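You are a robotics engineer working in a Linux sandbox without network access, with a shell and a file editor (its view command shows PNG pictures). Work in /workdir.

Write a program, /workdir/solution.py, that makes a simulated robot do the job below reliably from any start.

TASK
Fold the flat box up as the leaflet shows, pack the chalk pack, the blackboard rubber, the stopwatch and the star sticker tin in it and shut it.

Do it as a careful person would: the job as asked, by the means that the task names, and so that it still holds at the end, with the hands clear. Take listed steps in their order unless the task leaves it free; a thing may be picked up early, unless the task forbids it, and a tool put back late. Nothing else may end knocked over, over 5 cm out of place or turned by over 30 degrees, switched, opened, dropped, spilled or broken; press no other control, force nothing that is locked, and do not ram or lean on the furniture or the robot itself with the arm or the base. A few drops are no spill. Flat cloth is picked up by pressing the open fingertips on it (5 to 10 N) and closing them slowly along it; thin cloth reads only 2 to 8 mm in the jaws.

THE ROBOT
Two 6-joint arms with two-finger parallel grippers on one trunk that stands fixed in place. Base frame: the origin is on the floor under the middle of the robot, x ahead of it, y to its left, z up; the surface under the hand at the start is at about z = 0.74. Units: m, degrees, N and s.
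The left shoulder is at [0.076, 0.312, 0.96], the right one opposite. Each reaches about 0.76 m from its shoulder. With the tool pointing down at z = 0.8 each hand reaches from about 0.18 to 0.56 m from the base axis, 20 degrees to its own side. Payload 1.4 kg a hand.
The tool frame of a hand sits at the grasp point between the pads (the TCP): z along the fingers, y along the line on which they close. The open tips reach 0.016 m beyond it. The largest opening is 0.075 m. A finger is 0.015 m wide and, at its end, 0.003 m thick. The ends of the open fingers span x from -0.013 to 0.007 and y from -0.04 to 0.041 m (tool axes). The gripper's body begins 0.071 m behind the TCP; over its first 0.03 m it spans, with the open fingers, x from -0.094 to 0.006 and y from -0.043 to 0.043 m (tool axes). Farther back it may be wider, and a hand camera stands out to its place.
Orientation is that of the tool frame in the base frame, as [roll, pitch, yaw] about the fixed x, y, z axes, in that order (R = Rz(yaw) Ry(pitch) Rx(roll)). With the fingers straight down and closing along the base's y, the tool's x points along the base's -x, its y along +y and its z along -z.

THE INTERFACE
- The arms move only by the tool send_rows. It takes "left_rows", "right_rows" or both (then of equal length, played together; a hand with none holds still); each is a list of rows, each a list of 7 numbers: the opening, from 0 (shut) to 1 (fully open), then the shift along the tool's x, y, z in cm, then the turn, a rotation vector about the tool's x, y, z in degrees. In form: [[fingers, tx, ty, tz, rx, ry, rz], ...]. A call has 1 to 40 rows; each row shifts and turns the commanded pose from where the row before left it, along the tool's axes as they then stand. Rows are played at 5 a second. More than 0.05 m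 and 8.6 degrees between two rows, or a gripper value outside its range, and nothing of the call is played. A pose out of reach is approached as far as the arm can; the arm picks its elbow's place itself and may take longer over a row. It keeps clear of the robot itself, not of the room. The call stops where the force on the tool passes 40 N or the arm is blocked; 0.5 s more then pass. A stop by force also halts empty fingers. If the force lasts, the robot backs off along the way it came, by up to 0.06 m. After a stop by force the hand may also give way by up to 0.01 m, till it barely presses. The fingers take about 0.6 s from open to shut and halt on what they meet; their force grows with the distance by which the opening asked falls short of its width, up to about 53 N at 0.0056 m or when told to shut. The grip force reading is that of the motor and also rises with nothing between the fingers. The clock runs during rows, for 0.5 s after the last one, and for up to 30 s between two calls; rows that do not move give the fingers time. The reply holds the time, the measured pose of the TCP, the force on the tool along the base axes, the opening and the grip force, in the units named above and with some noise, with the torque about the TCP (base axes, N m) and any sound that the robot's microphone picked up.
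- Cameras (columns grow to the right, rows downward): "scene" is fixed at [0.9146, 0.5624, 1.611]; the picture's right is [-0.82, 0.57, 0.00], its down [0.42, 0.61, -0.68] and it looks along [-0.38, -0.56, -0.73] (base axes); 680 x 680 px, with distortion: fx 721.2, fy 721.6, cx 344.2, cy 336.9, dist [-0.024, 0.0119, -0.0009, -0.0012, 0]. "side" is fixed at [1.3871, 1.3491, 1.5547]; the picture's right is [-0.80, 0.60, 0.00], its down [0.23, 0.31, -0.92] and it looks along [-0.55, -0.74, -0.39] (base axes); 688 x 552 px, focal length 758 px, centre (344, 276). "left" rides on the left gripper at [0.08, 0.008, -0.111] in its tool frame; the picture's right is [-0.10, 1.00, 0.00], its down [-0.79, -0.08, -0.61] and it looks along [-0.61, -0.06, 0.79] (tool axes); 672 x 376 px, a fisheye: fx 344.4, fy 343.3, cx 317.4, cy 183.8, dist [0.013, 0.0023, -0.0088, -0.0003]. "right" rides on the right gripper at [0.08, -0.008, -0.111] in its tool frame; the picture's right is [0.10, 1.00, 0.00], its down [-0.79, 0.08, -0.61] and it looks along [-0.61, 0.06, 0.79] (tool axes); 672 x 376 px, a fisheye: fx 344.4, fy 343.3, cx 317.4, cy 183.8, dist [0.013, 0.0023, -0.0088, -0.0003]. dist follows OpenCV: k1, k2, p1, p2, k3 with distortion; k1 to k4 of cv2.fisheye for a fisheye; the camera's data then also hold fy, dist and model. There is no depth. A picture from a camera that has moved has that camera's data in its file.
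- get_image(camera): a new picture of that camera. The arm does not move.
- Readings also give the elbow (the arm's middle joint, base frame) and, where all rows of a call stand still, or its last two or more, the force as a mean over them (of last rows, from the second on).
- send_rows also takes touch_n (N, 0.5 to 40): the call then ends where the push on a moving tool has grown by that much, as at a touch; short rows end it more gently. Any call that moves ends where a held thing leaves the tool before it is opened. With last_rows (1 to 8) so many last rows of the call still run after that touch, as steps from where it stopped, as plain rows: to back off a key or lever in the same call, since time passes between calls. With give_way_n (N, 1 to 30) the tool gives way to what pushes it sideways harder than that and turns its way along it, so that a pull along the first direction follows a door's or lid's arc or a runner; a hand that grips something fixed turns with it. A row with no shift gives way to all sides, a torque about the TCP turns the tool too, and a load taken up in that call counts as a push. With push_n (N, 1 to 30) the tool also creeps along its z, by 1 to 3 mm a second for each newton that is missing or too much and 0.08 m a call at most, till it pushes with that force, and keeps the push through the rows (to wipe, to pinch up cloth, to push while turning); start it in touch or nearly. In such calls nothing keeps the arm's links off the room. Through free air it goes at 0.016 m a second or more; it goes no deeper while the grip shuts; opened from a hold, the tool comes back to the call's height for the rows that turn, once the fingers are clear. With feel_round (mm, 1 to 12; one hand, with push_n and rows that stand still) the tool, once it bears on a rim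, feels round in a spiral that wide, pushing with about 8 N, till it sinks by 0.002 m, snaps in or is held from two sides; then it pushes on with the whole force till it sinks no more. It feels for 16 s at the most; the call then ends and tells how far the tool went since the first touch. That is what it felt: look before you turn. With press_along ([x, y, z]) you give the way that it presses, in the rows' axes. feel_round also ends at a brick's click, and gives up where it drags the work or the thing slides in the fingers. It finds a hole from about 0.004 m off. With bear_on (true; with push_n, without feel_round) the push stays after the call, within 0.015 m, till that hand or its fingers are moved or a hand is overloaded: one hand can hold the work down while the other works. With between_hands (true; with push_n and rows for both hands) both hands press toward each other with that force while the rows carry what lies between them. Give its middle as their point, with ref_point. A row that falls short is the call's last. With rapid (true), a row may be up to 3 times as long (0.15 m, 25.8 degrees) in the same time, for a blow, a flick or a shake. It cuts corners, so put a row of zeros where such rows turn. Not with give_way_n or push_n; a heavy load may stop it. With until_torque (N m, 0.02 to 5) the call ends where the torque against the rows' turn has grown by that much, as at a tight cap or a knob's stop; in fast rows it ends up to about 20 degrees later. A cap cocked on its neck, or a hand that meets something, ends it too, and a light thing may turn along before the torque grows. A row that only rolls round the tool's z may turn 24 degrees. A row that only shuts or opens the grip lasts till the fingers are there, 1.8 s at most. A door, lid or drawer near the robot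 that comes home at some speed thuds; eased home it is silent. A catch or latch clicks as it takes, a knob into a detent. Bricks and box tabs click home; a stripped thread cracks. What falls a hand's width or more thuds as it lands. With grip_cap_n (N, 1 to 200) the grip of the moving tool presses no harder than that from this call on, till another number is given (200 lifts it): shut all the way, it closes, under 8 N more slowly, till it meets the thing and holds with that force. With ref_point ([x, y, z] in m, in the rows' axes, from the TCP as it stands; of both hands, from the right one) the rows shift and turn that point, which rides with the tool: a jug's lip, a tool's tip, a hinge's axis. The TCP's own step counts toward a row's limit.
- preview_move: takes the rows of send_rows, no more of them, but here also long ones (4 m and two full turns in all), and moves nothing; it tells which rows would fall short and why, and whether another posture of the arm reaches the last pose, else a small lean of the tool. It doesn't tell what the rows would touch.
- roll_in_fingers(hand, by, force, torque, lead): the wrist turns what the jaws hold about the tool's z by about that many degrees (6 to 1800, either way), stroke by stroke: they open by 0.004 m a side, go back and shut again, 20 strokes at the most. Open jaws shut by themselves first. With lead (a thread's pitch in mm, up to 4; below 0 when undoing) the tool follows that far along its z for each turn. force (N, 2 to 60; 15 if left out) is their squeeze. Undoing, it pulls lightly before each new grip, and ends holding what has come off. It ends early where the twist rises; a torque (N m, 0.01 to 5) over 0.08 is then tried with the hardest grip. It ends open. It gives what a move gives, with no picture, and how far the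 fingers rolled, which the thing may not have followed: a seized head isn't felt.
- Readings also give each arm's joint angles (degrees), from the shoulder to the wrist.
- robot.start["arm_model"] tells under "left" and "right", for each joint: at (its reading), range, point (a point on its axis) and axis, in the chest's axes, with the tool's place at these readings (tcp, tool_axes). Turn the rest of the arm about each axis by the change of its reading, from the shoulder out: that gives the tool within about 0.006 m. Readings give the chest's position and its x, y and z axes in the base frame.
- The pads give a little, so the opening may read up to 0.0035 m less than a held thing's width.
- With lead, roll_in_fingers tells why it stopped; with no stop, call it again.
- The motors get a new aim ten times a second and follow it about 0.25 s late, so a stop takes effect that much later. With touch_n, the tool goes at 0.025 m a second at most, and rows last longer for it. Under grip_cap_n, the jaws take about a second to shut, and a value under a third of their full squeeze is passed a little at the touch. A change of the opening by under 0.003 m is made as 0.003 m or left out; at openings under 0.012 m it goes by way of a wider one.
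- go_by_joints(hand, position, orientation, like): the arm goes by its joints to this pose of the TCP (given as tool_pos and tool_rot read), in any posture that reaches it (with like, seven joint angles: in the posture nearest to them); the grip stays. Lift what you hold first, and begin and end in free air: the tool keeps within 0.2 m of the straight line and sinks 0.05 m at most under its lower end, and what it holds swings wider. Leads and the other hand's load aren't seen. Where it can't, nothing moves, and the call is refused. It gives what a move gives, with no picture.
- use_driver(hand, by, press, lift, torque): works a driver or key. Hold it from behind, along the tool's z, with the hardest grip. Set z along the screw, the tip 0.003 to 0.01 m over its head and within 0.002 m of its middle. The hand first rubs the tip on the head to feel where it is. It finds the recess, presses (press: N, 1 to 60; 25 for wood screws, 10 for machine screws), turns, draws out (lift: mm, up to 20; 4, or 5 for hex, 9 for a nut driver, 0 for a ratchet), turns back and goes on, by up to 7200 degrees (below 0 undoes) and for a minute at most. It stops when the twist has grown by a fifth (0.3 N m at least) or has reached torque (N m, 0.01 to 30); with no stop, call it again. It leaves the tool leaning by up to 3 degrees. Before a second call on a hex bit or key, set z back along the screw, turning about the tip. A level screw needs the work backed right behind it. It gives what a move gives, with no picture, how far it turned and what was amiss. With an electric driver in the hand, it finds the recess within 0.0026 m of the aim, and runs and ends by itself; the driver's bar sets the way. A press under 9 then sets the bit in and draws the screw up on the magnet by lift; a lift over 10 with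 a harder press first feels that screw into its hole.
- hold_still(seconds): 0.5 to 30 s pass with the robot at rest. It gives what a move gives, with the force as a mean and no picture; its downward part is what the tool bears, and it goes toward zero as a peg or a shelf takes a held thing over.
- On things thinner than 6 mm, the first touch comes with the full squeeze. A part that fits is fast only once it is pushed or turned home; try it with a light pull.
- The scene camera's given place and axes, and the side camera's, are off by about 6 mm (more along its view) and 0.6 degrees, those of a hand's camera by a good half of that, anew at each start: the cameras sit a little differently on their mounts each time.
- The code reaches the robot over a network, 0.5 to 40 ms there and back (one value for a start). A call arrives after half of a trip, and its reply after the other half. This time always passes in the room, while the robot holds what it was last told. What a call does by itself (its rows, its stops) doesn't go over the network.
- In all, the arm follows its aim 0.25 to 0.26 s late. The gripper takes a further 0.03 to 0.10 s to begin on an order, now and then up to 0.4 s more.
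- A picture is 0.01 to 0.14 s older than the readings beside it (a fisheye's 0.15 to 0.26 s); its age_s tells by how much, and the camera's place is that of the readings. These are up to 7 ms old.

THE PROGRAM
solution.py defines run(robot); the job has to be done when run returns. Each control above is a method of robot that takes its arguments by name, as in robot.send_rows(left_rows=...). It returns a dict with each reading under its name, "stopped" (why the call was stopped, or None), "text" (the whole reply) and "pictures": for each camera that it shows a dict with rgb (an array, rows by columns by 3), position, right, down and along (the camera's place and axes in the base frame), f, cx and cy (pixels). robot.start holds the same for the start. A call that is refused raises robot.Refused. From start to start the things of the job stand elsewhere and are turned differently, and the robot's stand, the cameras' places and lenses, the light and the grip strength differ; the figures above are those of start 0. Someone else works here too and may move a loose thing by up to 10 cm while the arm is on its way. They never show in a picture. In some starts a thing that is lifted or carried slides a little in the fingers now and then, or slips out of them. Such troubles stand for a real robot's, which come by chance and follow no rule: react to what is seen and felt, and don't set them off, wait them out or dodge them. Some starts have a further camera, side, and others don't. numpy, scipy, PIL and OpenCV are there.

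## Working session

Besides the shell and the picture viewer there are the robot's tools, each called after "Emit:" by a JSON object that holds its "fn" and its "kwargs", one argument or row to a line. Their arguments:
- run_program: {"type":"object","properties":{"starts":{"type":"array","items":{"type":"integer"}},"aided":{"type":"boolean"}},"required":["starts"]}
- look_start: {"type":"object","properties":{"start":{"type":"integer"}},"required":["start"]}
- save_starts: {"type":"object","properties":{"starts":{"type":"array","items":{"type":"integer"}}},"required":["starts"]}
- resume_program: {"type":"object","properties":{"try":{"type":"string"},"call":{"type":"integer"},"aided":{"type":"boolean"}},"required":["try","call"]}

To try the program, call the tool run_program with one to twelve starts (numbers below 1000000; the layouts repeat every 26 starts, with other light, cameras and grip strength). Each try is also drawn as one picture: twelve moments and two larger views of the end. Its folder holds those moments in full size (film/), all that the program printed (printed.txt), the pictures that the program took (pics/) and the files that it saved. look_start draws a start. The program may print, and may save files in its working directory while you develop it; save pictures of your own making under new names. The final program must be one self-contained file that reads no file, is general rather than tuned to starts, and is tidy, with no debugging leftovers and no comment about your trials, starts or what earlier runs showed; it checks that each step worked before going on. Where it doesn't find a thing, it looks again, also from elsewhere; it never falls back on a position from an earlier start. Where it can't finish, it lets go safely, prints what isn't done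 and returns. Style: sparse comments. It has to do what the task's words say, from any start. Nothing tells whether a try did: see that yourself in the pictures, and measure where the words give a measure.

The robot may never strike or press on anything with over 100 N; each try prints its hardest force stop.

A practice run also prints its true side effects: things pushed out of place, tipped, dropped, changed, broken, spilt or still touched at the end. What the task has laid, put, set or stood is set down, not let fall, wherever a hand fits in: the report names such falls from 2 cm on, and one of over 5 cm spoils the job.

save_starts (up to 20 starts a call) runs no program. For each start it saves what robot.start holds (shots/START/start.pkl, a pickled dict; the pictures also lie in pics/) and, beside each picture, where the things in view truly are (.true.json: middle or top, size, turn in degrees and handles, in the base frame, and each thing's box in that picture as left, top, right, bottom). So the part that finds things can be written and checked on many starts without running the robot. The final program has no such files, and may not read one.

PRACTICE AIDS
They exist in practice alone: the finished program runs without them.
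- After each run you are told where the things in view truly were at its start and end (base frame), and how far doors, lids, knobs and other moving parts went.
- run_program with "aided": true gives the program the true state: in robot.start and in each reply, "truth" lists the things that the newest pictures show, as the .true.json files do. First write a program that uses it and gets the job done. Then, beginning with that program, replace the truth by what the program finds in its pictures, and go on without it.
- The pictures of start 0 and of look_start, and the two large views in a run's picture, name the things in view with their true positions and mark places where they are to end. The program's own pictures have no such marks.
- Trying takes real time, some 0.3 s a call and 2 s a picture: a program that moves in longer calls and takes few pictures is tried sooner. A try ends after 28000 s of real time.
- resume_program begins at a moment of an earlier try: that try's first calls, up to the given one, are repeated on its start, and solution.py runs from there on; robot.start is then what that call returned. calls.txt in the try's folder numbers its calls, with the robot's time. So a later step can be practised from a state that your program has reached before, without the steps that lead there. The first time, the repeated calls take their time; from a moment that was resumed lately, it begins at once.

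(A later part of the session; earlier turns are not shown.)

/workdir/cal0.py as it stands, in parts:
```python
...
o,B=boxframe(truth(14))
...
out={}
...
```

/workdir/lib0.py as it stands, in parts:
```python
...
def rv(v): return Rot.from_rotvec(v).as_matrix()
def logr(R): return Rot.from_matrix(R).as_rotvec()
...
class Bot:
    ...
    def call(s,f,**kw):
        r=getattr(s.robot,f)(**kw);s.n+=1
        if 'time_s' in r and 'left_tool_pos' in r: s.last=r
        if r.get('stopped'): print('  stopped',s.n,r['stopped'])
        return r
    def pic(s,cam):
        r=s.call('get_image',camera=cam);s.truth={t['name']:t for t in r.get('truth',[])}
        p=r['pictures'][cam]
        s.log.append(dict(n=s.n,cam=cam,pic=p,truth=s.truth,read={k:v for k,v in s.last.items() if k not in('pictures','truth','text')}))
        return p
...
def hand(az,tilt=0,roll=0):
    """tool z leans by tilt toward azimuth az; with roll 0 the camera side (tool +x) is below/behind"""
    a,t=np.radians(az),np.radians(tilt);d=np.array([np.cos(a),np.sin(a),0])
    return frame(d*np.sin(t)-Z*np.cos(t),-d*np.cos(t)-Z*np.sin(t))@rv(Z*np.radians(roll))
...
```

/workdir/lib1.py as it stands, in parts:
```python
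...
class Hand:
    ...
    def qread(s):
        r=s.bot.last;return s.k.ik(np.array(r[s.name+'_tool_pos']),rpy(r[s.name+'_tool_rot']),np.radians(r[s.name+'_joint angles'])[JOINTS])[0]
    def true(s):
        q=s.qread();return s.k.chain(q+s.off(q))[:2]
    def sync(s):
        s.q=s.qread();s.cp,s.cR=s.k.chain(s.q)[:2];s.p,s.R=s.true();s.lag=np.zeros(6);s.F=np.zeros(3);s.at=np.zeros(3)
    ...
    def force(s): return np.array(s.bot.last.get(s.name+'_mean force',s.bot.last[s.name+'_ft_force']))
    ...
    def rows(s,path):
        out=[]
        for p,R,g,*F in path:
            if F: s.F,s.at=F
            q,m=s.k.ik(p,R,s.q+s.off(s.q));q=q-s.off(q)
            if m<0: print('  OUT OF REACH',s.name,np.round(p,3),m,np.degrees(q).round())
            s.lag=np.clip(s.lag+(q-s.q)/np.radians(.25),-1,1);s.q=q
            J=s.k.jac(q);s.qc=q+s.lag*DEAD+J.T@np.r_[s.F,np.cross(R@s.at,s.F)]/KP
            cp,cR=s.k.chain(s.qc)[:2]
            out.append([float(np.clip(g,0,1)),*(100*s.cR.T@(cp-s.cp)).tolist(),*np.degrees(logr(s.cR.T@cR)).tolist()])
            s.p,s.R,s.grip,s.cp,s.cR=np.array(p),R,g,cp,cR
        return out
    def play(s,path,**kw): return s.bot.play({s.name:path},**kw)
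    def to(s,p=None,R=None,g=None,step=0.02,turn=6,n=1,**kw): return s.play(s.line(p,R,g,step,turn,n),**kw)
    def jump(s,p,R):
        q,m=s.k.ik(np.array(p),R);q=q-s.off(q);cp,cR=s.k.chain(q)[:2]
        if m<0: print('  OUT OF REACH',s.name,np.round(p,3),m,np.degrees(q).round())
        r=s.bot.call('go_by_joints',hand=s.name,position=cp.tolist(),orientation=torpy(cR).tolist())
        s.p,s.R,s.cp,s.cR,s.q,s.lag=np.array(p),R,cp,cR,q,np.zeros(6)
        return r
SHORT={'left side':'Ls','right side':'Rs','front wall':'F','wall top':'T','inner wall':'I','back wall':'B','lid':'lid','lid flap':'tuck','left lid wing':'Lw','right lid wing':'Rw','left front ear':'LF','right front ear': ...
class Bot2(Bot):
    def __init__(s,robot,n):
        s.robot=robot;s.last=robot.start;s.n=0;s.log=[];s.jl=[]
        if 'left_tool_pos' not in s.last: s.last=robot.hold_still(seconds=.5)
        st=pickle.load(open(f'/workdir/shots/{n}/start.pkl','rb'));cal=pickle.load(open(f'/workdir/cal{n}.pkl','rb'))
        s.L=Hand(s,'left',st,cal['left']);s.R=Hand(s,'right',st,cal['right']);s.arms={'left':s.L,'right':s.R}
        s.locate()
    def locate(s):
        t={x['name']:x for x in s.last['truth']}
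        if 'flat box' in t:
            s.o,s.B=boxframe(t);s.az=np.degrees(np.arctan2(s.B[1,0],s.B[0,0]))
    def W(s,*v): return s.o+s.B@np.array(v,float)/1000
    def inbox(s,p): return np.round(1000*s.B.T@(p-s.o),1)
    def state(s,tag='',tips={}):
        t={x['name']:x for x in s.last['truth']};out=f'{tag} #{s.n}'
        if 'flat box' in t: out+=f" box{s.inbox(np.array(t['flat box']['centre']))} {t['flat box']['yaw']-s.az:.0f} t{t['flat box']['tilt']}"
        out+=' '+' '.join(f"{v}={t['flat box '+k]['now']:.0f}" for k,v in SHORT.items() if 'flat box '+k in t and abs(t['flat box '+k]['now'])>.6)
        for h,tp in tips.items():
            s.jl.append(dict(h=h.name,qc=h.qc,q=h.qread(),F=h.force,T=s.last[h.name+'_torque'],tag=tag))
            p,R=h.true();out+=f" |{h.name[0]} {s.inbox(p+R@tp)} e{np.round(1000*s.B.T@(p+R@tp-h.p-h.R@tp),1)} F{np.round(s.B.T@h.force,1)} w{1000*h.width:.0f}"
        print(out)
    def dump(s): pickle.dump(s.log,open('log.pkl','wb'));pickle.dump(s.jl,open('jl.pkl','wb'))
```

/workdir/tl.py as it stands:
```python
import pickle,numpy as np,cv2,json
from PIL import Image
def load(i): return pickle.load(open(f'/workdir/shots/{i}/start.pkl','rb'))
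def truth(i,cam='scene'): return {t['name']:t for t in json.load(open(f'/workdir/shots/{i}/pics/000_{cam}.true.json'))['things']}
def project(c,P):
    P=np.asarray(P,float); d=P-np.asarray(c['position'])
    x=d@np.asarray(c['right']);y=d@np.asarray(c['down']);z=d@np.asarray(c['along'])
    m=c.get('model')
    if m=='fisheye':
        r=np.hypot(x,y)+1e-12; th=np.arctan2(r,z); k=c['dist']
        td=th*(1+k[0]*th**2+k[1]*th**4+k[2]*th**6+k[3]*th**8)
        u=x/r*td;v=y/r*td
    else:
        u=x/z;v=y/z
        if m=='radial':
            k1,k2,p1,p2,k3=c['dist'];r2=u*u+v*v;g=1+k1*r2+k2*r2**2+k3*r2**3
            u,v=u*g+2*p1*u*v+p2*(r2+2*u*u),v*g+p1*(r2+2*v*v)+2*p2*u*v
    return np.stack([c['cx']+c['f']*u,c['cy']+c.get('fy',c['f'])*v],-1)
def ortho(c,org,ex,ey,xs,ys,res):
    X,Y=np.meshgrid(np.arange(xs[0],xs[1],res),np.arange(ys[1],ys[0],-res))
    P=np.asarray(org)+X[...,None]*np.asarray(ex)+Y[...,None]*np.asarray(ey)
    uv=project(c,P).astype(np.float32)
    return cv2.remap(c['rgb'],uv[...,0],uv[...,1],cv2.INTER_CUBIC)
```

```bash
cd /workdir; cat runs/011_start14/printed.txt | cut -c1-200
```

```text
press in[86.3 -0.5  1.2] #4 box[0. 0. 1.] -0 t0  |r [160.9  -0.4  -0.8] e[ 4.2 -0.4 -0.6] F[-1.8  0.9 17.7] w75
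cap 8 in[89.1 -0.7  1.4] #5 box[2.2 0.6 1. ] -0 t0  |r [154.9  -0.7  -0.5] e[ 4.6 -0.7 -0.5] F[ 3.1  0.  16.2] w66
roll 0 in[89.  -0.8  1.6] #6 box[2.2 0.6 1. ] -0 t0 Rs=4 |r [154.5  -0.9   2.9] e[ 4.9 -0.9 -0.1] F[ 3.9  0.  14.7] w66
roll 3 in[88.8 -0.7  1.5] #7 box[ 1.4 -0.1  1. ] -0 t0 Rs=8 |r [154.2  -0.8   5.7] e[ 4.8 -0.8 -0.7] F[ 4.2 -0.9 14.8] w66
roll 6 in[88.3 -0.7  1.6] #8 box[ 1.4 -0.1  1. ] -0 t0 Rs=12 |r [153.2  -0.7   9.3] e[ 4.3 -0.7 -0.7] F[ 4.2 -0.5 13.7] w65
roll 9 in[90.9  0.4  2.1] #9 box[3.6 0.5 1. ] -0 t0  |r [141.9   0.2  10.7] e[ 0.3  0.2 -1.6] F[-0.9  0.5 11.6] w52
up #12 box[3.6 0.5 2. ] -0 t0 
press in[88.  -1.   0.5] #14 box[0. 0. 1.] -1 t0  |r [162.4  -1.8  -1.2] e[ 5.8 -1.2 -1. ] F[-2.1 -0.9 22.6] w74
cap 14 in[88.3 -1.   0.9] #15 box[2.2 0.6 1. ] -1 t0  |r [155.5  -1.5  -0.9] e[ 4.5 -0.9 -0.9] F[ 1.7 -0.4 21.9] w67
roll 0 in[87.8 -1.3  1.1] #16 box[2.2 0.6 1. ] -1 t0 Rs=3 |r [155.   -1.8   2. ] e[ 4.5 -1.2 -1. ] F[ 4.2 -0.2 21.3] w67
roll 3 in[87.7 -1.1  0.9] #17 box[2.2 0.6 1. ] -1 t0 Rs=8 |r [154.5  -1.7   5.4] e[ 4.3 -1.1 -1.2] F[ 2.5  0.6 20.9] w67
roll 6 in[87.2 -1.2  1.4] #18 box[2.2 0.6 1. ] -1 t0 Rs=12 |r [153.4  -1.7   8.9] e[ 3.8 -1.2 -1.1] F[ 3.1 -0.6 19. ] w67
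roll 9 in[86.7 -1.1  1.4] #19 box[2.2 0.6 1. ] -1 t0 Rs=16 |r [152.3  -1.6  12.1] e[ 3.4 -1.1 -1.3] F[ 3.6  0.5 18.7] w66
roll 12 in[86.1 -1.4  1.2] #20 box[2.2 0.6 1. ] -1 t0 Rs=20 |r [150.5  -1.9  15.5] e[ 2.7 -1.3 -1.2] F[ 2.8 -0.3 19.9] w66
roll 15 in[94.9  0.4  2.1] #22 box[5.7 1.1 1. ] 0 t0 Rs=6 |r [124.9  -0.2   9.9] e[-5.   0.2 -5.6] F[-3.5  0.8 14.3] w31
up #25 box[6.4 0.3 2. ] 0 t0 Rs=6
press in[87.  -1.5  0.3] #27 box[0. 0. 1.] 0 t0 Rs=6 |r [161.4  -2.9  -1.4] e[ 4.8 -1.7 -1.2] F[-1.8 -1.  24. ] w74
cap 14 in[87.  -1.9  1.1] #28 box[0.8 0.7 1. ] 0 t0 Rs=6 |r [154.7  -2.9  -0.5] e[ 3.4 -1.8 -0.6] F[ 2.4 -0.2 21.8] w68
roll 0 in[86.8 -1.8  1.1] #29 box[0.8 0.7 1. ] 0 t0 Rs=11 |r [154.   -2.8   2.4] e[ 3.5 -1.7 -0.6] F[ 3.7 -0.3 20.4] w67
roll 3 in[86.5 -1.9  1.4] #30 box[0.8 0.7 1. ] 0 t0 Rs=14 |r [153.4  -2.9   5.5] e[ 3.2 -1.8 -1. ] F[ 3.1 -0.5 19. ] w67
roll 6 in[86.1 -1.8  1.4] #31 box[0.8 0.7 1. ] 0 t0 Rs=18 |r [152.4  -2.9   8.6] e[ 2.8 -1.8 -1.4] F[ 2.7 -0.3 18.5] w67
roll 9 in[85.6 -1.6  1.6] #32 box[0.8 0.7 1. ] 0 t0 Rs=23 |r [150.7  -2.7  12.5] e[ 2.  -1.6 -0.9] F[ 2.9 -1.1 20.2] w66
roll 12 in[93.4 -0.9  1.5] #33 box[-2.1  0.9  1. ] 0 t0 Rs=8 |r [146.6  -1.6  14.4] e[ 4.3 -0.6 -1.2] F[ 2.1 -0.9 18.1] w55
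roll 15 in[97.3 -0.5  1.9] #35 box[0.1 1.4 1. ] 0 t0 Rs=8 |r [131.6  -1.3  11.3] e[-0.5 -0.4 -4.9] F[ 0.7  0.1 15.6] w36
roll 18 in[100.6   0.1   2.2] #36 box[2.9 1.2 1. ] 0 t0 Rs=8 |r [122.5  -0.6   9.1] e[-2.6  0.1 -7.6] F[ 0.2  0.6 13.3] w23
up #39 box[2.3 2.  2. ] 0 t0 Rs=8
```

View /workdir/runs/011_start14/film.png

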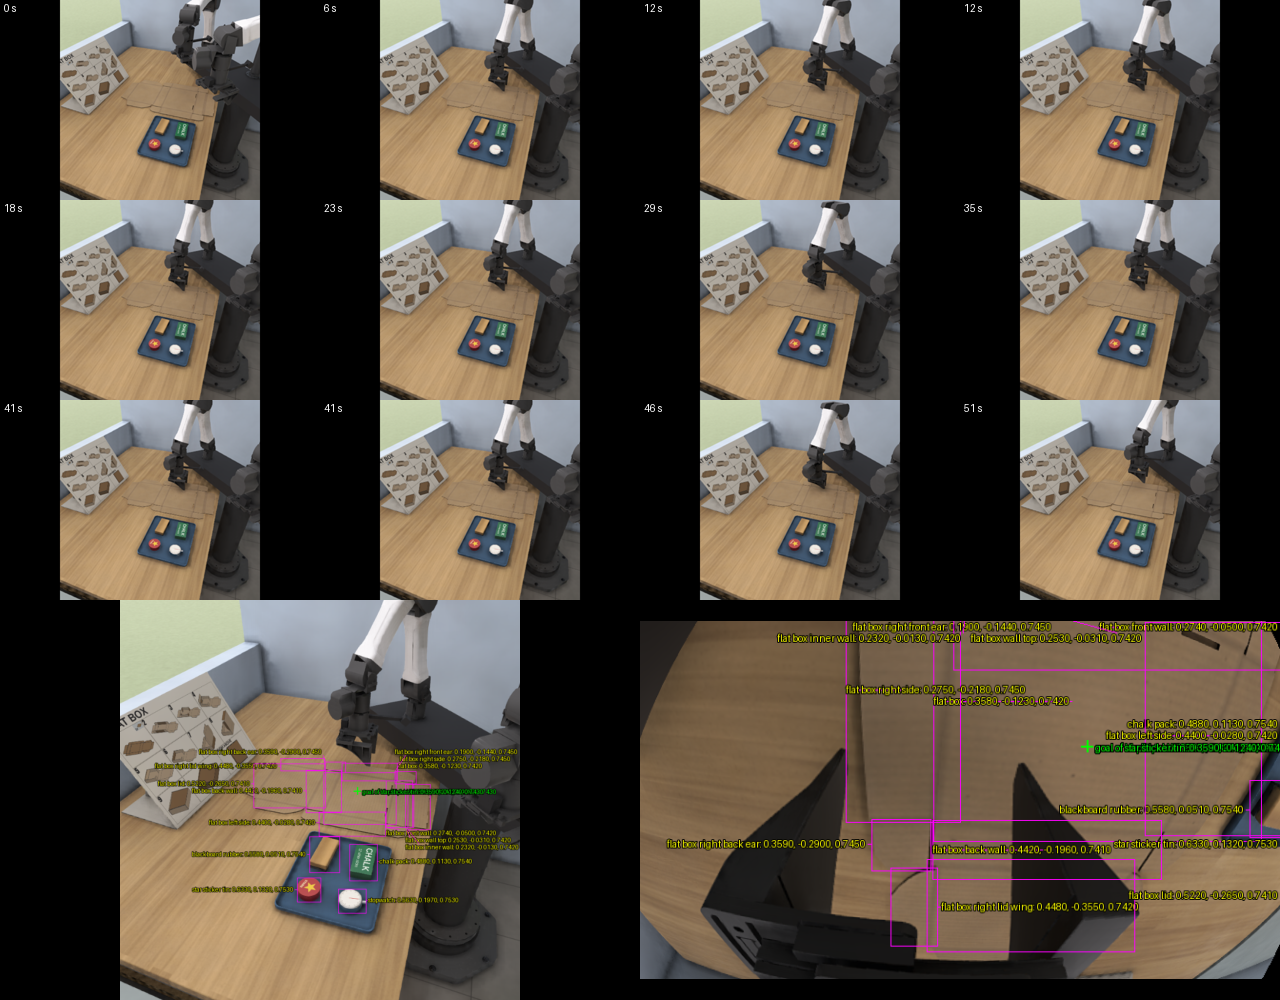

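```bash
cd /workdir
cat > e3.py <<'E'
TZ=.0145
def run(robot):
    np.set_printoptions(suppress=True)
    b=Bot2(robot,14);L,R=b.L,b.R
    ang=lambda k='right side':{x['name']:x for x in b.last['truth']}['flat box '+k]['now']
    try:
        L.jump([0.3,0.3,0.93],hand(0))
        R0=hand(b.az+90)
        R.jump(b.W(100,0,60),R0)
        TIP=np.array([0,0,TZ]);IN=np.array([0,-1,0])*np.sign(R0[:,1]@b.B[:,0])
        XI=80
        for cap,N,amax in ((22,28,24),(22,28,24),(22,28,24),(15,20,20)):
            b.locate()
            Rr=lambda a: rv(-b.B[:,1]*np.radians(a))@R0
            def at(a,w,g,N,z=3,x=XI):
                t=TIP+IN*w/2000
                return (b.W(x,0,z)-Rr(a)@t,Rr(a),g,-Z*N,t)
            def st(tag):
                w=R.width;p,Rt=R.true();b.state(tag+' G%.0f in%s'%(b.last['right_gripper_force'],b.inbox(p+Rt@(TIP+IN*w/2))),{R:TIP-IN*w/2})
            R.play([at(-2.5,75,1,0,z) for z in (50,40,30,20,12,7,4,3)]+[at(-2.5,75,1,N*k/4) for k in range(1,5)]);st('press')
            a0=np.radians(ang());xi=XI+4
            E=lambda al:np.array([101.5-xi+49.3*np.cos(al),49.3*np.sin(al)-1.6])
            w0=E(a0)[0];h0=E(a0)[1]+2.5
            R.play([at(-2.5,75+(w0-75)*min(1,k/3),.25,N) for k in range(1,8)],grip_cap_n=cap);st('cap %d'%cap)
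            tab=[]
            for al in a0+np.radians(np.arange(0,100)):
                e=E(al);w=np.sqrt(e@e-h0**2);tab.append((np.degrees(np.arctan2(e[1],e[0])-np.arctan2(h0,w)),w))
            tab=np.array(tab)
            for k in range(0,amax,8):
                R.play([at(a,np.interp(a,*tab.T),.25,N) for a in (k+2,k+4,k+6,k+8)]);st('roll %d'%(k+8))
                if R.width<.045: break
            a=k+8;w=R.width*1000
            R.play([at(a,w+(75-w)*k/3,1,N*(1-k/6)) for k in (1,2,3)]+[at(a,75,1,N*k/6) for k in (2,1,0)]);R.to(R.p+.06*Z,R0);b.state('up')
        b.pic('right')
    finally: b.dump()
E
cat lib0.py kin0.py lib1.py e3.py > solution.py
```

```text
(no output)
```

Emit:
{"fn": "run_program", "kwargs": {
  "starts": [14],
  "aided": true
}}

```text
start 14: the program ran to its end; ended at 49 s after 29 calls; force stops 0; side effects: none; picture: runs/012_start14/film.png
truly, at the start (base frame, m): flat box middle [0.364, -0.112, 0.741], turned -132.0 degrees; chalk pack middle [0.488, 0.113, 0.754], turned 51.0 degrees; flat box inside top [0.366, -0.113, 0.743], turned -132.0 degrees; blackboard rubber middle [0.558, 0.051, 0.754], turned 44.0 degrees; stopwatch middle [0.563, 0.197, 0.753], turned 58.0 degrees; star sticker tin middle [0.633, 0.132, 0.753], turned 33.0 degrees; flat box front wall middle [0.282, -0.038, 0.741], turned to -0.0 degrees (shut 90.0, open 0.0); flat box right side middle [0.28, -0.206, 0.741], turned to 0.0 degrees (shut 90.0, open 0.0); flat box wall top middle [0.261, -0.019, 0.741], turned to -0.0 degrees (shut 90.0, open 0.0); flat box left front ear middle [0.365, 0.057, 0.741], turned to -0.0 degrees (shut 90.0, open 0.0); flat box right front ear middle [0.196, -0.131, 0.741], turned to -0.0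 degrees (shut 90.0, open 0.0); flat box inner wall middle [0.241, -0.001, 0.741], turned to -0.0 degrees (shut 90.0, open 0.0); flat box back wall middle [0.447, -0.187, 0.741], turned to -0.0 degrees (shut 90.0, open 0.0); flat box left side middle [0.449, -0.018, 0.741], turned to 0.0 degrees (shut 90.0, open 0.0); flat box right back ear middle [0.362, -0.28, 0.741], turned to 0.0 degrees (shut 90.0, open 0.0); desk things tray middle [0.558, 0.119, 0.746], turned 48.0 degrees
truly, at the end (base frame, m): flat box middle [0.373, -0.108, 0.742], turned -133.0 degrees; chalk pack middle [0.488, 0.113, 0.754], turned 51.0 degrees; flat box inside top [0.374, -0.109, 0.743], turned -133.0 degrees; blackboard rubber middle [0.558, 0.051, 0.754], turned 44.0 degrees; stopwatch middle [0.563, 0.197, 0.753], turned 58.0 degrees; star sticker tin middle [0.633, 0.132, 0.753], turned 33.0 degrees; flat box right side middle [0.287, -0.2, 0.745], turned to 7.5 degrees (shut 90.0, open 0.0); flat box right back ear middle [0.368, -0.275, 0.745], turned to 0.2 degrees (shut 90.0, open 0.0); flat box right front ear middle [0.205, -0.123, 0.745], turned to 0.1 degrees (shut 90.0, open 0.0); flat box back wall middle [0.454, -0.183, 0.741], turned to -0.0 degrees (shut 90.0, open 0.0); flat box front wall middle [0.291, -0.032, 0.742], turned to 0.3 degrees (shut 90.0, open 0.0); flat box wall top middle [0.271, -0.013, 0.742], turned to -0.0 degrees (shut 90.0, open 0.0); flat box inner wall middle [0.251, 0.006, 0.742], turned to -0.0 degrees (shut 90.0, open 0.0); flat box right lid wing middle [0.456, -0.343, 0.742], turned to 0.5 degrees (shut 90.0, open 0.0); flat box left side middle [0.459, -0.015, 0.742], turned to 0.0 degrees (shut 90.0, open 0.0); flat box lid middle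 [0.532, -0.256, 0.742], turned to 0.0 degrees (shut 90.0, open 0.0)
truly, parts that move: flat box front wall turns from 90 (shut) to 0 (open) degrees: -0 at the start, -0 to 0.4 on the way, 0.3 at the end; flat box right side turns from 90 (shut) to 0 (open) degrees: 0 at the start, 0 to 32.7 on the way, 7.5 at the end; flat box wall top turns from 90 (shut) to 0 (open) degrees: -0 at the start, -0 to -0 on the way, -0 at the end; flat box left front ear turns from 90 (shut) to 0 (open) degrees: -0 at the start, -0 to -0 on the way, -0 at the end; flat box right front ear turns from 90 (shut) to 0 (open) degrees: -0 at the start, -0 to 0.1 on the way, 0.1 at the end; flat box inner wall turns from 90 (shut) to 0 (open) degrees: -0 at the start, -0 to -0 on the way, -0 at the end; flat box back wall turns from 90 (shut) to 0 (open) degrees: -0 at the start, -0 to 0.9 on the way, -0 at the end; flat box left side turns from 90 (shut) to 0 (open) degrees: 0 at the start, 0 to 0 on the way, 0 at the end
press G0 in[87.7 -2.2 -1. ] #3 box[0. 0. 1.] -0 t0  |r [162.6  -1.9  -2.2] e[ 7.7 -1.9 -2. ] F[-1.2  1.8 26.4] w75
cap 22 G17 in[86.9 -1.4 -0.2] #4 box[ 1.4 -0.1  1. ] -0 t0 Rs=1 |r [155.4  -1.2  -1.3] e[ 7.8 -1.2 -1.3] F[ 3.9  1.2 25.8] w69
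roll 8 G17 in[84.6 -0.6  0.9] #5 box[ 1.4 -0.1  1. ] -0 t0 Rs=16 |r [151.4  -0.4  11.7] e[ 5.1 -0.4 -0.6] F[ 2.5  0.8 24.1] w68
roll 16 G4 in[88.4 -0.4  1.6] #6 box[0.7 0.7 1. ] -0 t0 Rs=24 |r [146.8  -0.2  19.8] e[ 6.1 -0.2 -0.6] F[ 1.9  0.3 23.7] w61
roll 24 G0 in[91.1  0.9  1.2] #7 box[2.9 1.3 1. ] -0 t0 Rs=7 |r [123.8   0.4  15.9] e[-1.7  0.4 -7.4] F[-0.9 -0.7 15.9] w36
up #9 box[2.9 1.3 2. ] -0 t0 Rs=7
press G0 in[85.7 -1.3 -0.3] #10 box[0. 0. 2.] -0 t0 Rs=7 |r [159.9  -1.9  -1.8] e[ 5.3 -1.5 -1.6] F[-4.2  0.4 27.1] w74
cap 22 G17 in[84.2 -1.5 -0.2] #11 box[ 1.4 -0.1  1. ] -0 t0 Rs=8 |r [155.5  -1.8  -1.2] e[ 6.7 -1.5 -1.2] F[ 3.  -0.2 25.6] w71
roll 8 G10 in[82.8 -1.   1.1] #12 box[ 1.4 -0.1  1. ] -0 t0 Rs=23 |r [151.1  -1.3  11.8] e[ 4.6 -1.  -0.5] F[ 3.3  0.  20.2] w69
roll 16 G6 in[88.1 -0.5  1.5] #13 box[0. 0. 1.] -0 t0 Rs=33 |r [145.8  -0.9  19.7] e[ 6.  -0.6 -0.4] F[ 1.9  0.9 21.5] w60
roll 24 G0 in[95.9  0.7  1.3] #14 box[-2.1  0.8  1. ] -0 t0 Rs=12 |r [128.5   0.2  16.6] e[ 3.6  0.4 -6.4] F[ 1.4 -0.1 14.4] w36
up #16 box[-4.2  1.7  2. ] -0 t0 Rs=12
press G0 in[85.4  0.5 -0.7] #17 box[ 0.7 -0.7  2. ] -0 t0 Rs=9 |r [159.8   0.1  -2.2] e[ 5.2  0.1 -2. ] F[-5.3  0.8 27.6] w74
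cap 22 G18 in[84.5  0.1 -0.1] #18 box[ 2.1 -0.8  1. ] -0 t0 Rs=10 |r [155.2  -0.   -1.2] e[ 6.8 -0.  -1.2] F[ 3.5  1.2 26.2] w71
roll 8 G12 in[83.4  0.8  1. ] #19 box[ 2.1 -0.8  1. ] -0 t0 Rs=26 |r [150.9   0.7  11.9] e[ 5.1  0.7 -0.4] F[ 3.1  0.3 23.9] w68
roll 16 G4 in[90.6  1.1  1.3] #20 box[0. 0. 1.] -0 t0 Rs=33 |r [145.4   1.   18.7] e[ 7.4  1.  -1. ] F[ 2.2  0.8 20.9] w57
roll 24 G0 in[96.8  2.8  1.1] #21 box[-3.5  0.9  1. ] -0 t0 Rs=13 |r [128.7   2.3  16.1] e[ 4.5  2.3 -6.6] F[ 2.2  0.1 16.5] w35
up #23 box[-6.3  1.   1. ] -1 t0 Rs=13
press G0 in[79.3  0.3  4.5] #24 box[0. 0. 7.] -0 t3 Rs=3 B=1 |r [153.6   1.3   1. ] e[-1.   0.1  1.3] F[-2.  -0.9 21.2] w74
cap 15 G5 in[98.6 -0.7  1.3] #25 box[-0.7 -0.7  1. ] -0 t0  |r [150.    0.2   1.7] e[11.  -0.8  1.3] F[ 0.8  1.  21. ] w51
roll 8 G0 in[101.1  -0.2   1.8] #26 box[0. 0. 1.] -0 t0 Rs=8 |r [132.    0.2   6.8] e[ 3.9 -0.6 -3. ] F[ 2.4 -0.2 15. ] w31
up #28 box[-1.4  0.1  2. ] -0 t0 Rs=8
```

```bash
cd /workdir
cat > e3.py <<'E'
TZ=.0145
def run(robot):
    np.set_printoptions(suppress=True)
    b=Bot2(robot,14);L,R=b.L,b.R
    ang=lambda k='right side':{x['name']:x for x in b.last['truth']}['flat box '+k]['now']
    try:
        L.jump([0.3,0.3,0.93],hand(0))
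        R0=hand(b.az+90)
        R.jump(b.W(100,0,60),R0)
        TIP=np.array([0,0,TZ]);IN=np.array([0,-1,0])*np.sign(R0[:,1]@b.B[:,0])
        XI=81
        for N,amax,dw in ((16,30,3),(16,30,3.5),(16,25,6),(12,25,8)):
            b.locate()
            Rr=lambda a: rv(-b.B[:,1]*np.radians(a))@R0
            def at(a,w,N,z=3,x=XI):
                t=TIP+IN*w/2000
                return (b.W(x,0,z)-Rr(a)@t,Rr(a),w/75,-Z*N,t)
            def st(tag):
                w=R.width;p,Rt=R.true();i=b.inbox(p+Rt@(TIP+IN*w/2));o=b.inbox(p+Rt@(TIP-IN*w/2));t={x['name']:x for x in b.last['truth']}['flat box']
                print(tag,'G%.0f w%.0f in(%.0f,%.0f) out(%.0f,%.0f) Rs %.0f box %.0f %.0f Fz %.0f'%(b.last['right_gripper_force'],w*1000,i[0],i[2],o[0],o[2],ang(),*b.inbox(np.array(t['centre']))[[0,2]],R.force[2]))
            R.play([at(-2.5,75,0,z) for z in (60,50,40,30,20,12,7,4,3)]+[at(-2.5,75,N*k/3) for k in range(1,4)]);st('press')
            w=75;x=XI
            while w>20:
                w-=3;R.play([at(-2.5,w,N)])
                if b.last['right_gripper_force']>5: break
            st('pinch %d'%w)
            for a in range(0,amax+1,5):
                w-=dw;x=min(x+dw*.6,99)
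                R.play([at(a,max(w,0),N,x=x)]);st('roll %d w%d'%(a,w))
            w=R.width*1000
            R.play([at(a,w+(75-w)*k/4,N*max(0,1-k/2),x=x-(75-w)*k/8,z=3+k) for k in (1,2,3,4)]);st('open');R.to(R.p+.06*Z,R0);b.state('up')
        b.pic('right')
    finally: b.dump()
E
cat lib0.py kin0.py lib1.py e3.py > solution.py
```

```text
(no output)
```

Emit:
{"fn": "run_program", "kwargs": {
  "starts": [14],
  "aided": true
}}

```text
start 14: the program crashed; ended at 59 s after 46 calls; force stops 1, the hardest at 40 N; side effects: desk box is still touched; desk box right side is still touched; picture: runs/013_start14/film.png
truly, at the start (base frame, m): flat box middle [0.364, -0.112, 0.741], turned -132.0 degrees; chalk pack middle [0.488, 0.113, 0.754], turned 51.0 degrees; flat box inside top [0.366, -0.113, 0.743], turned -132.0 degrees; blackboard rubber middle [0.558, 0.051, 0.754], turned 44.0 degrees; stopwatch middle [0.563, 0.197, 0.753], turned 58.0 degrees; star sticker tin middle [0.633, 0.132, 0.753], turned 33.0 degrees; flat box front wall middle [0.282, -0.038, 0.741], turned to -0.0 degrees (shut 90.0, open 0.0); flat box right side middle [0.28, -0.206, 0.741], turned to 0.0 degrees (shut 90.0, open 0.0); flat box wall top middle [0.261, -0.019, 0.741], turned to -0.0 degrees (shut 90.0, open 0.0); flat box left front ear middle [0.365, 0.057, 0.741], turned to -0.0 degrees (shut 90.0, open 0.0); flat box right front ear middle [0.196, -0.131, 0.741], turned to -0.0 degrees (shut 90.0, open 0.0); flat box inner wall middle [0.241, -0.001, 0.741], turned to -0.0 degrees (shut 90.0, open 0.0); flat box back wall middle [0.447, -0.187, 0.741], turned to -0.0 degrees (shut 90.0, open 0.0); flat box left side middle [0.449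, -0.018, 0.741], turned to 0.0 degrees (shut 90.0, open 0.0); flat box right back ear middle [0.362, -0.28, 0.741], turned to 0.0 degrees (shut 90.0, open 0.0); desk things tray middle [0.558, 0.119, 0.746], turned 48.0 degrees
truly, at the end (base frame, m): flat box middle [0.375, -0.105, 0.741], turned -133.0 degrees; chalk pack middle [0.488, 0.113, 0.754], turned 51.0 degrees; flat box inside top [0.376, -0.106, 0.743], turned -133.0 degrees; blackboard rubber middle [0.558, 0.051, 0.754], turned 44.0 degrees; stopwatch middle [0.563, 0.197, 0.753], turned 58.0 degrees; star sticker tin middle [0.633, 0.132, 0.753], turned 33.0 degrees; flat box right side middle [0.289, -0.197, 0.742], turned to 1.0 degrees (shut 90.0, open 0.0); flat box right back ear middle [0.37, -0.273, 0.742], turned to 0.0 degrees (shut 90.0, open 0.0); flat box right front ear middle [0.207, -0.121, 0.742], turned to 0.2 degrees (shut 90.0, open 0.0); flat box front wall middle [0.294, -0.029, 0.742], turned to 0.2 degrees (shut 90.0, open 0.0); flat box back wall middle [0.457, -0.181, 0.742], turned to 0.1 degrees (shut 90.0, open 0.0); flat box wall top middle [0.273, -0.01, 0.742], turned to -0.0 degrees (shut 90.0, open 0.0); flat box inner wall middle [0.253, 0.008, 0.742], turned to -0.0 degrees (shut 90.0, open 0.0); flat box right lid wing middle [0.458, -0.34, 0.742], turned to 0.1 degrees (shut 90.0, open 0.0); flat box left side middle [0.461, -0.013, 0.742], turned to 0.1 degrees (shut 90.0, open 0.0); flat box lid middle [0.534, -0.253, 0.742], turned to -0.1 degrees (shut 90.0, open 0.0)
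truly, parts that move: flat box front wall turns from 90 (shut) to 0 (open) degrees: -0 at the start, -0 to 0.2 on the way, 0.2 at the end; flat box right side turns from 90 (shut) to 0 (open) degrees: 0 at the start, 0 to 10.1 on the way, 1 at the end; flat box wall top turns from 90 (shut) to 0 (open) degrees: -0 at the start, -0 to -0 on the way, -0 at the end; flat box left front ear turns from 90 (shut) to 0 (open) degrees: -0 at the start, -0 to -0 on the way, -0 at the end; flat box right front ear turns from 90 (shut) to 0 (open) degrees: -0 at the start, -0 to 0.2 on the way, 0.2 at the end; flat box inner wall turns from 90 (shut) to 0 (open) degrees: -0 at the start, -0 to -0 on the way, -0 at the end; flat box back wall turns from 90 (shut) to 0 (open) degrees: -0 at the start, -0 to 0.1 on the way, 0.1 at the end; flat box left side turns from 90 (shut) to 0 (open) degrees: 0 at the start, 0 to 0.1 on the way, 0.1 at the end
(161,-1) Rs 0 box 0 1 Fz 18
pinch 66 G8 w67 in(88,1) out(155,-0) Rs 0 box 1 1 Fz 19
roll 0 w62 G11 w64 in(90,1) out(154,2) Rs 4 box 1 1 Fz 16
roll 5 w59 G7 w60 in(91,1) out(151,8) Rs 10 box 0 1 Fz 16
roll 10 w55 G0 w55 in(94,2) out(148,13) Rs 0 box -2 1 Fz 16
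roll 15 w52 G0 w52 in(94,2) out(143,16) Rs 0 box -2 1 Fz 15
roll 20 w48 G0 w48 in(94,2) out(139,19) Rs 0 box -2 1 Fz 14
roll 25 w45 G0 w45 in(94,2) out(134,21) Rs 0 box -1 1 Fz 12
roll 30 w41 G0 w42 in(94,2) out(130,22) Rs 0 box -1 1 Fz 13
open G0 w75 in(85,7) out(149,46) Rs 0 box -1 2 Fz -2
up #28 box[-0.7  0.7  2. ] 0 t0 
press G0 w75 in(85,1) out(160,-1) Rs 0 box 0 1 Fz 18
pinch 66 G10 w67 in(86,1) out(154,-1) Rs 0 box 1 1 Fz 19
roll 0 w60 G7 w61 in(90,1) out(152,2) Rs 3 box -1 1 Fz 17
roll 5 w54 G6 w55 in(93,2) out(148,8) Rs 9 box -4 1 Fz 17
roll 10 w48 G0 w48 in(98,2) out(145,11) Rs 0 box -7 1 Fz 14
roll 15 w42 G0 w42 in(98,2) out(138,13) Rs 0 box -7 1 Fz 14
roll 20 w36 G0 w36 in(99,2) out(133,14) Rs -0 box -6 1 Fz 14
roll 25 w30 G0 w29 in(100,2) out(126,14) Rs 0 box -6 2 Fz 12
open G0 w75 in(82,7) out(150,41) Rs 0 box -9 2 Fz -1
up #40 box[-9.1  1.2  2. ] -1 t0 
press G0 w75 in(86,1) out(161,-1) Rs 0 box 0 1 Fz 14
pinch 66 G6 w67 in(87,1) out(154,-0) Rs 0 box 1 1 Fz 14
  stopped 45 stopped in row 1 (right hand): the force on the tool passed its limit at 40 N (the readings are from after the stop); the commanded pose is now the measured one
roll 0 w58 G2 w59 in(91,3) out(150,1) Rs 1 box -2 1 Fz 1
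Traceback (most recent call last):
  File "solution.py", line 207, in run
    R.play([at(a,max(w,0),N,x=x)]);st('roll %d w%d'%(a,w))
    ~~~~~~^^^^^^^^^^^^^^^^^^^^^^^^
  File "solution.py", line 148, in play
    def play(s,path,**kw): return s.bot.play({s.name:path},**kw)
                                  ~~~~~~~~~~^^^^^^^^^^^^^^^^^^^^
  File "solution.py", line 62, in play
    r=s.call('send_rows',**{k+'_rows':s.arms[k].rows(p[i:i+40]) for k,p in paths.items()},**kw)
  File "solution.py", line 49, in call
    r=getattr(s.robot,f)(**kw);s.n+=1
Refused: row 1 steps farther than a row can; nothing moved
```

```bash
cd /workdir
python3 - <<'E'
s=open('lib1.py').read()
old=s[s.index("            out.append([float(np.clip(g,0,1)),*(100*s.cR.T@(cp-s.cp))"):s.index("        return out\n    def play")]
new='''            out.append((cp,cR,float(np.clip(g,0,1))))
            s.p,s.R,s.grip=np.array(p),R,g
'''
s=s.replace(old,new)
s=s.replace("class Bot2(Bot):\n","""class Bot2(Bot):
    def play(s,paths,**kw):
        n=max(len(p) for p in paths.values())
        hs=[s.arms[k] for k in paths];aims=[h.rows(p+[p[-1]]*(n-len(p))) for h,p in zip(hs,paths.values())]
        rows=[[] for h in hs]
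        for step in zip(*aims):
            m=max(max(np.linalg.norm(p-h.cp)/.048,np.degrees(np.linalg.norm(logr(h.cR.T@R)))/8.3,1) for h,(p,R,g) in zip(hs,step));m=int(np.ceil(m))
            for h,(p,R,g),out in zip(hs,step,rows):
                d=(p-h.cp)/m;w=logr(h.cR.T@R)/m
                for _ in range(m):
                    out.append([g,*(100*h.cR.T@d).tolist(),*np.degrees(w).tolist()]);h.cp=h.cp+d;h.cR=h.cR@rv(w)
        for i in range(0,len(rows[0]),40):
            r=s.call('send_rows',**{h.name+'_rows':x[i:i+40] for h,x in zip(hs,rows)},**kw)
            if r['stopped']:
                for h in hs: h.sync()
                break
        return r
""")
s=s.replace("""            s.jl.append(dict(h=h.name,qc=h.qc,q=h.qread(),F=h.force,T=s.last[h.name+'_torque'],tag=tag))
            p,R=h.true();out+=f" |{h.name[0]} {s.inbox(p+R@tp)} e{np.round(1000*s.B.T@(p+R@tp-h.p-h.R@tp),1)} F{np.round(s.B.T@h.force,1)} w{1000*h.width:.0f}\"""",
"""            p,R=h.true();z=s.B.T@R[:,2];out+=f" |{h.name[0]} {I(s.inbox(p+R@tp))} e{I(1000*s.B.T@(p+R@tp-h.p-h.R@tp))} a{np.degrees(np.arctan2(z[0],-z[2])):.0f} F{I(s.B.T@h.force)} w{1000*h.width:.0f}\"""")
s=s.replace("""out+=f" box{s.inbox(np.array(t['flat box']['centre']))} {t['flat box']['yaw']-s.az:.0f} t{t['flat box']['tilt']}\"""","""out+=f" box{I(s.inbox(np.array(t['flat box']['centre'])))} {t['flat box']['yaw']-s.az:.0f} t{t['flat box']['tilt']}\"""")
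s="I=lambda v:'('+','.join('%d'%round(x) for x in v)+')'\n"+s
open('lib1.py','w').write(s)
E
cat > e3.py <<'E'
TZ=.0145
def run(robot):
    np.set_printoptions(suppress=True)
    b=Bot2(robot,14);L,R=b.L,b.R
    X,Y=b.B[:,0],b.B[:,1]
    TIP=np.array([0,0,TZ])
    def ori(a,t=0,flip=0): return rv(-Y*np.radians(a))@hand(b.az+90,t,180*flip)
    def pose(p,Rm,w=0,F=(0,0,0),side=0):
        t=TIP+np.array([0,1,0])*np.sign(Rm[:,1]@X)*side*w/2000
        return (b.W(*p)-Rm@t,Rm,w/75,b.B@np.array(F,float),t)
    try:
        RL=ori(5,15);YY=0
        R.jump(*pose((165,YY,70),ori(0),75,side=1)[:2])
        L.jump(*pose((-120,YY,60),RL)[:2])
        b.play({'left':[pose((-120,YY,z),RL) for z in (50,40,30,20,12,7,4,3)]+[pose((-120,YY,3),RL,F=(0,0,-N)) for N in (7,14,20)],
                'right':[pose((158,YY,z),ori(-4),75,side=1) for z in (60,50,40,30,20,12,7,4,2,0)]+[pose((158,YY,0),ori(-4),75,(0,0,-3),1)]})
        tr=pose((0,0,0),ori(0),75,side=1)[4]
        st=lambda tag:b.state(tag,{L:TIP,R:tr})
        st('down')
        R.play([pose((x,YY,0),ori(-4),75,(-S,0,-3),1) for x,S in ((156,2),(154,4),(152,6),(151,8),(151,9))]);st('push')
        def arc(th,a,S,d=0):
            t=np.radians(th);u=np.array([np.cos(t),0,np.sin(t)]);v=np.array([-np.sin(t),0,np.cos(t)])
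            return pose(np.array([-101.5,YY,1.4])+(252.3-d)*u-1.5*v,ori(a),75,-S*u+1.5*v,1)
        for th,a in ((2,-4),(5,-4),(10,-6),(20,-10),(30,-15),(40,-20),(50,-25),(60,-30)):
            R.play([arc(th0+(th-th0)*k/3,a0+(a-a0)*k/3,7) for k in (1,2,3)] if th>2 else [arc(1,a,8),arc(2,a,7)]);st('lift %d'%th);th0,a0=th,a
        b.pic('right');b.pic('scene')
    finally: b.dump()
E
cat lib0.py kin0.py lib1.py e3.py > solution.py; python3 mock.py 14 2>&1 | grep -E "OUT|MOCK|Error|line" | head
```

```text
MOCK END 9.999999999999996
```

Emit:
{"fn": "run_program", "kwargs": {
  "starts": [14],
  "aided": true
}}

```text
start 14: the program ran to its end; ended at 16 s after 14 calls; force stops 0; side effects: desk box left side is still touched; picture: runs/014_start14/film.png
truly, at the start (base frame, m): flat box middle [0.364, -0.112, 0.741], turned -132.0 degrees; chalk pack middle [0.488, 0.113, 0.754], turned 51.0 degrees; flat box inside top [0.366, -0.113, 0.743], turned -132.0 degrees; blackboard rubber middle [0.558, 0.051, 0.754], turned 44.0 degrees; stopwatch middle [0.563, 0.197, 0.753], turned 58.0 degrees; star sticker tin middle [0.633, 0.132, 0.753], turned 33.0 degrees; flat box front wall middle [0.282, -0.038, 0.741], turned to -0.0 degrees (shut 90.0, open 0.0); flat box right side middle [0.28, -0.206, 0.741], turned to 0.0 degrees (shut 90.0, open 0.0); flat box wall top middle [0.261, -0.019, 0.741], turned to -0.0 degrees (shut 90.0, open 0.0); flat box left front ear middle [0.365, 0.057, 0.741], turned to -0.0 degrees (shut 90.0, open 0.0); flat box right front ear middle [0.196, -0.131, 0.741], turned to -0.0 degrees (shut 90.0, open 0.0); flat box inner wall middle [0.241, -0.001, 0.741], turned to -0.0 degrees (shut 90.0,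 open 0.0); flat box back wall middle [0.447, -0.187, 0.741], turned to -0.0 degrees (shut 90.0, open 0.0); flat box left side middle [0.449, -0.018, 0.741], turned to 0.0 degrees (shut 90.0, open 0.0); flat box right back ear middle [0.362, -0.28, 0.741], turned to 0.0 degrees (shut 90.0, open 0.0); desk things tray middle [0.558, 0.119, 0.746], turned 48.0 degrees
truly, at the end (base frame, m): flat box middle [0.364, -0.112, 0.744], turned -132.0 degrees; chalk pack middle [0.488, 0.113, 0.754], turned 51.0 degrees; flat box inside top [0.365, -0.113, 0.746], turned -132.0 degrees; blackboard rubber middle [0.558, 0.051, 0.754], turned 44.0 degrees; stopwatch middle [0.563, 0.197, 0.753], turned 58.0 degrees; star sticker tin middle [0.633, 0.132, 0.753], turned 33.0 degrees; flat box left side middle [0.449, -0.019, 0.741], turned to 1.7 degrees (shut 90.0, open 0.0); flat box left front ear middle [0.365, 0.057, 0.742], turned to 0.1 degrees (shut 90.0, open 0.0); flat box left back ear middle [0.531, -0.093, 0.742], turned to 0.3 degrees (shut 90.0, open 0.0); flat box front wall middle [0.281, -0.038, 0.745], turned to 0.2 degrees (shut 90.0, open 0.0); flat box back wall middle [0.447, -0.187, 0.744], turned to -0.0 degrees (shut 90.0, open 0.0); flat box wall top middle [0.261, -0.019, 0.745], turned to -0.0 degrees (shut 90.0, open 0.0); desk things tray middle [0.558, 0.119, 0.746], turned 48.0 degrees; flat box inner wall middle [0.24, -0.001, 0.745], turned to -0.0 degrees (shut 90.0, open 0.0); flat box left lid wing middle [0.605, -0.174, 0.742], turned to 1.3 degrees (shut 90.0, open 0.0); flat box right side middle [0.28, -0.206, 0.748], turned to 0.5 degrees (shut 90.0, open 0.0)
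truly, parts that move: flat box front wall turns from 90 (shut) to 0 (open) degrees: -0 at the start, -0 to 2 on the way, 0.2 at the end; flat box right side turns from 90 (shut) to 0 (open) degrees: 0 at the start, 0 to 3.9 on the way, 0.5 at the end; flat box wall top turns from 90 (shut) to 0 (open) degrees: -0 at the start, -0 to -0 on the way, -0 at the end; flat box left front ear turns from 90 (shut) to 0 (open) degrees: -0 at the start, -0 to 0.1 on the way, 0.1 at the end; flat box right front ear turns from 90 (shut) to 0 (open) degrees: -0 at the start, -0.5 to -0 on the way, -0.5 at the end; flat box inner wall turns from 90 (shut) to 0 (open) degrees: -0 at the start, -0 to -0 on the way, -0 at the end; flat box back wall turns from 90 (shut) to 0 (open) degrees: -0 at the start, -0 to 5.4 on the way, -0 at the end; flat box left side turns from 90 (shut) to 0 (open) degrees: 0 at the start, 0 to 19.1 on the way, 1.7 at the end
down #3 box(0,0,2) -0 t0  |l (-121,-2,-1) e(-1,-2,-4) a5 F(-1,3,20) w0 |r (161,-1,0) e(3,-1,0) a-3 F(0,0,7) w75
push #4 box(0,0,2) -0 t0  |l (-120,-3,-2) e(0,-3,-5) a5 F(0,2,22) w0 |r (150,-2,1) e(-1,-1,1) a-4 F(9,-1,1) w75
lift 2 #5 box(-1,1,7) -0 t3 Ls=3 B=1 |l (-120,-3,-2) e(0,-3,-5) a5 F(0,1,21) w0 |r (149,-1,14) e(-2,-1,5) a-4 F(4,2,-3) w75
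lift 5 #6 box(-1,1,11) -0 t5 Ls=5 Rs=1 F=1 B=2 |l (-120,-3,-2) e(0,-3,-5) a5 F(0,2,21) w0 |r (148,-1,25) e(-2,-1,3) a-4 F(6,0,-4) w75
lift 10 #7 box(-2,1,19) -0 t10 Ls=10 Rs=2 F=2 B=3 |l (-120,-3,-2) e(-1,-3,-5) a5 F(0,2,21) w0 |r (146,-1,47) e(-2,-1,4) a-6 F(2,1,-3) w75
lift 20 #8 box(-6,0,35) -0 t19 Ls=19 Rs=4 F=2 B=5 |l (-120,-3,-2) e(-1,-3,-5) a5 F(0,1,21) w0 |r (135,-1,88) e(-1,-1,1) a-10 F(1,1,-3) w75
lift 30 #9 box(0,0,4) -0 t2 Ls=2 |l (-120,-2,-2) e(0,-3,-5) a5 F(0,1,22) w0 |r (99,5,134) e(-18,5,7) a-19 F(1,1,-2) w75
lift 40 #10 box(0,0,4) -0 t2 Ls=2 Lw=1 |l (-120,-2,-2) e(0,-3,-5) a5 F(0,1,20) w0 |r (75,4,166) e(-18,4,3) a-24 F(1,0,-3) w75
lift 50 #11 box(0,0,4) -0 t2 Ls=2 Lw=1 |l (-120,-2,-2) e(0,-3,-5) a5 F(0,2,21) w0 |r (51,1,192) e(-11,1,-1) a-27 F(2,0,-2) w75
lift 60 #12 box(0,0,4) -0 t2 Ls=2 Lw=1 |l (-120,-2,-2) e(0,-3,-5) a5 F(0,1,20) w0 |r (21,1,210) e(-5,1,-9) a-30 F(3,-1,-2) w75
```

```bash
cd /workdir
cat > e3.py <<'E'
TZ=.0145
def run(robot):
    np.set_printoptions(suppress=True)
    b=Bot2(robot,14);L,R=b.L,b.R
    ang=lambda k='right side':{x['name']:x for x in b.last['truth']}.get('flat box '+k,{'now':np.nan})['now']
    X,Y=b.B[:,0],b.B[:,1]
    TIP=np.array([0,0,TZ])
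    def ori(a,t=0,flip=0): return rv(-Y*np.radians(a))@hand(b.az+90,t,180*flip)
    def pose(p,Rm,w=0,F=(0,0,0),side=0,g=None):
        t=TIP+np.array([0,1,0])*np.sign(Rm[:,1]@X)*side*w/2000
        return (b.W(*p)-Rm@t,Rm,(w if g is None else g)/75,b.B@np.array(F,float),t)
    try:
        RL=ori(5,15);YY=0
        R.jump(*pose((165,YY,70),ori(0),75,side=1)[:2])
        L.jump(*pose((-120,YY,60),RL)[:2])
        b.play({'left':[pose((-120,YY,z),RL) for z in (50,40,30,20,12,7,4,3)]+[pose((-120,YY,3),RL,F=(0,0,-N)) for N in (7,14,20)],
                'right':[pose((158,YY,z),ori(-4),75,side=1) for z in (60,50,40,30,20,12,7,4,2,0)]+[pose((158,YY,0),ori(-4),75,(0,0,-3),1)]})
        tr=pose((0,0,0),ori(0),75,side=1)[4]
        st=lambda tag:b.state(tag,{R:tr})
        R.play([pose((x,YY,0),ori(-4),75,(-S,0,-3),1) for x,S in ((156,2),(154,4),(152,6),(151,8),(151,9))]);st('push')
        def arc(th,a,S,d=0,v0=-1.5,w=75,g=None):
            t=np.radians(th);u=np.array([np.cos(t),0,np.sin(t)]);v=np.array([-np.sin(t),0,np.cos(t)])
            return pose(np.array([-101.5,YY,1.4])+(252.3-d)*u+v0*v,ori(a),w,-S*u+1.5*v*(S>0),1,g)
        R.play([arc(th,th*.8-3,8) for th in np.arange(1,27,2)]);st('lift')
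        R.play([arc(th,th*.8-3,S) for th,S in ((22,8),(19,8),(16,7),(13,6),(10,5),(8,3),(7,0))]);st('lower')
        R.play([arc(7,0,0,-10),arc(6,-5,0,-20)]);st('free')
        th=ang('left side');th=7 if np.isnan(th) else th
        R.play([arc(th,a,0,d,v) for a,d,v in ((-11,-20,-5),(-17,-18,-10),(-23,-14,-15),(-29,-8,-19),(-35,0,-20),(-35,6,-20),(-35,12,-19))]);st('hook')
        for t1 in (30,60):
            R.play([arc(t,-35+5*(t-7)/53,0,35*np.sin(np.radians(35+t)),-1.5-33*np.cos(np.radians(35+t))*(t<55)) for t in np.arange(th+3,t1+1,3)]);st('up %d'%t1);th=t1
        R.play([arc(60,-30,0,35,-1.5,w,w*(w>3)) for w in (65,55,45,35,25,15,8,3,3,3)]);tr=TIP;st('grip')
        b.pic('right');b.pic('scene')
        L.play([pose((-120,YY,3),RL,F=(0,0,-N)) for N in (14,7,0)]+[pose((-120-z*.5,YY,z),RL) for z in (10,25,45,70,100,130)]);st('Lfree')
        def fold(th,al,N,g=0):
            t=np.radians(th);a=np.radians(al)
            return pose(np.array([-101.5+203*np.cos(t)+14*np.cos(a),YY,1.4+203*np.sin(t)+14*np.sin(a)]),ori(al-90),0,(0,0,-N),0,g)
        R.play([fold(t,60+(60-t)/6,0) for t in range(55,-1,-5)]+[fold(0,70,8)]);st('down')
        al=70
        for top in (80,100,110,120,130,140):
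            R.play([fold(0,a,8) for a in np.arange(al+5,top+1,5)]);st('fold %d'%top);al=top-25
            R.play([fold(0,a,8) for a in np.arange(top-5,al-1,-5)]+[fold(0,al,0,g) for g in (0,0,15,30,30)]);st('rest')
            R.play([fold(0,al,0,g) for g in (20,10,0,0,0)]+[fold(0,al,8)])
        b.pic('right');b.pic('scene')
    finally: b.dump()
E
cat lib0.py kin0.py lib1.py e3.py > solution.py; python3 mock.py 14 2>&1 | grep -E "OUT|MOCK|Error|line" | head -20
```

```text
  OUT OF REACH right [ 0.311 -0.171  0.76 ] -1.7233881485181581 [ 27.  68.  71.  90. 103.  74.]
MOCK END 48.60000000000015
```

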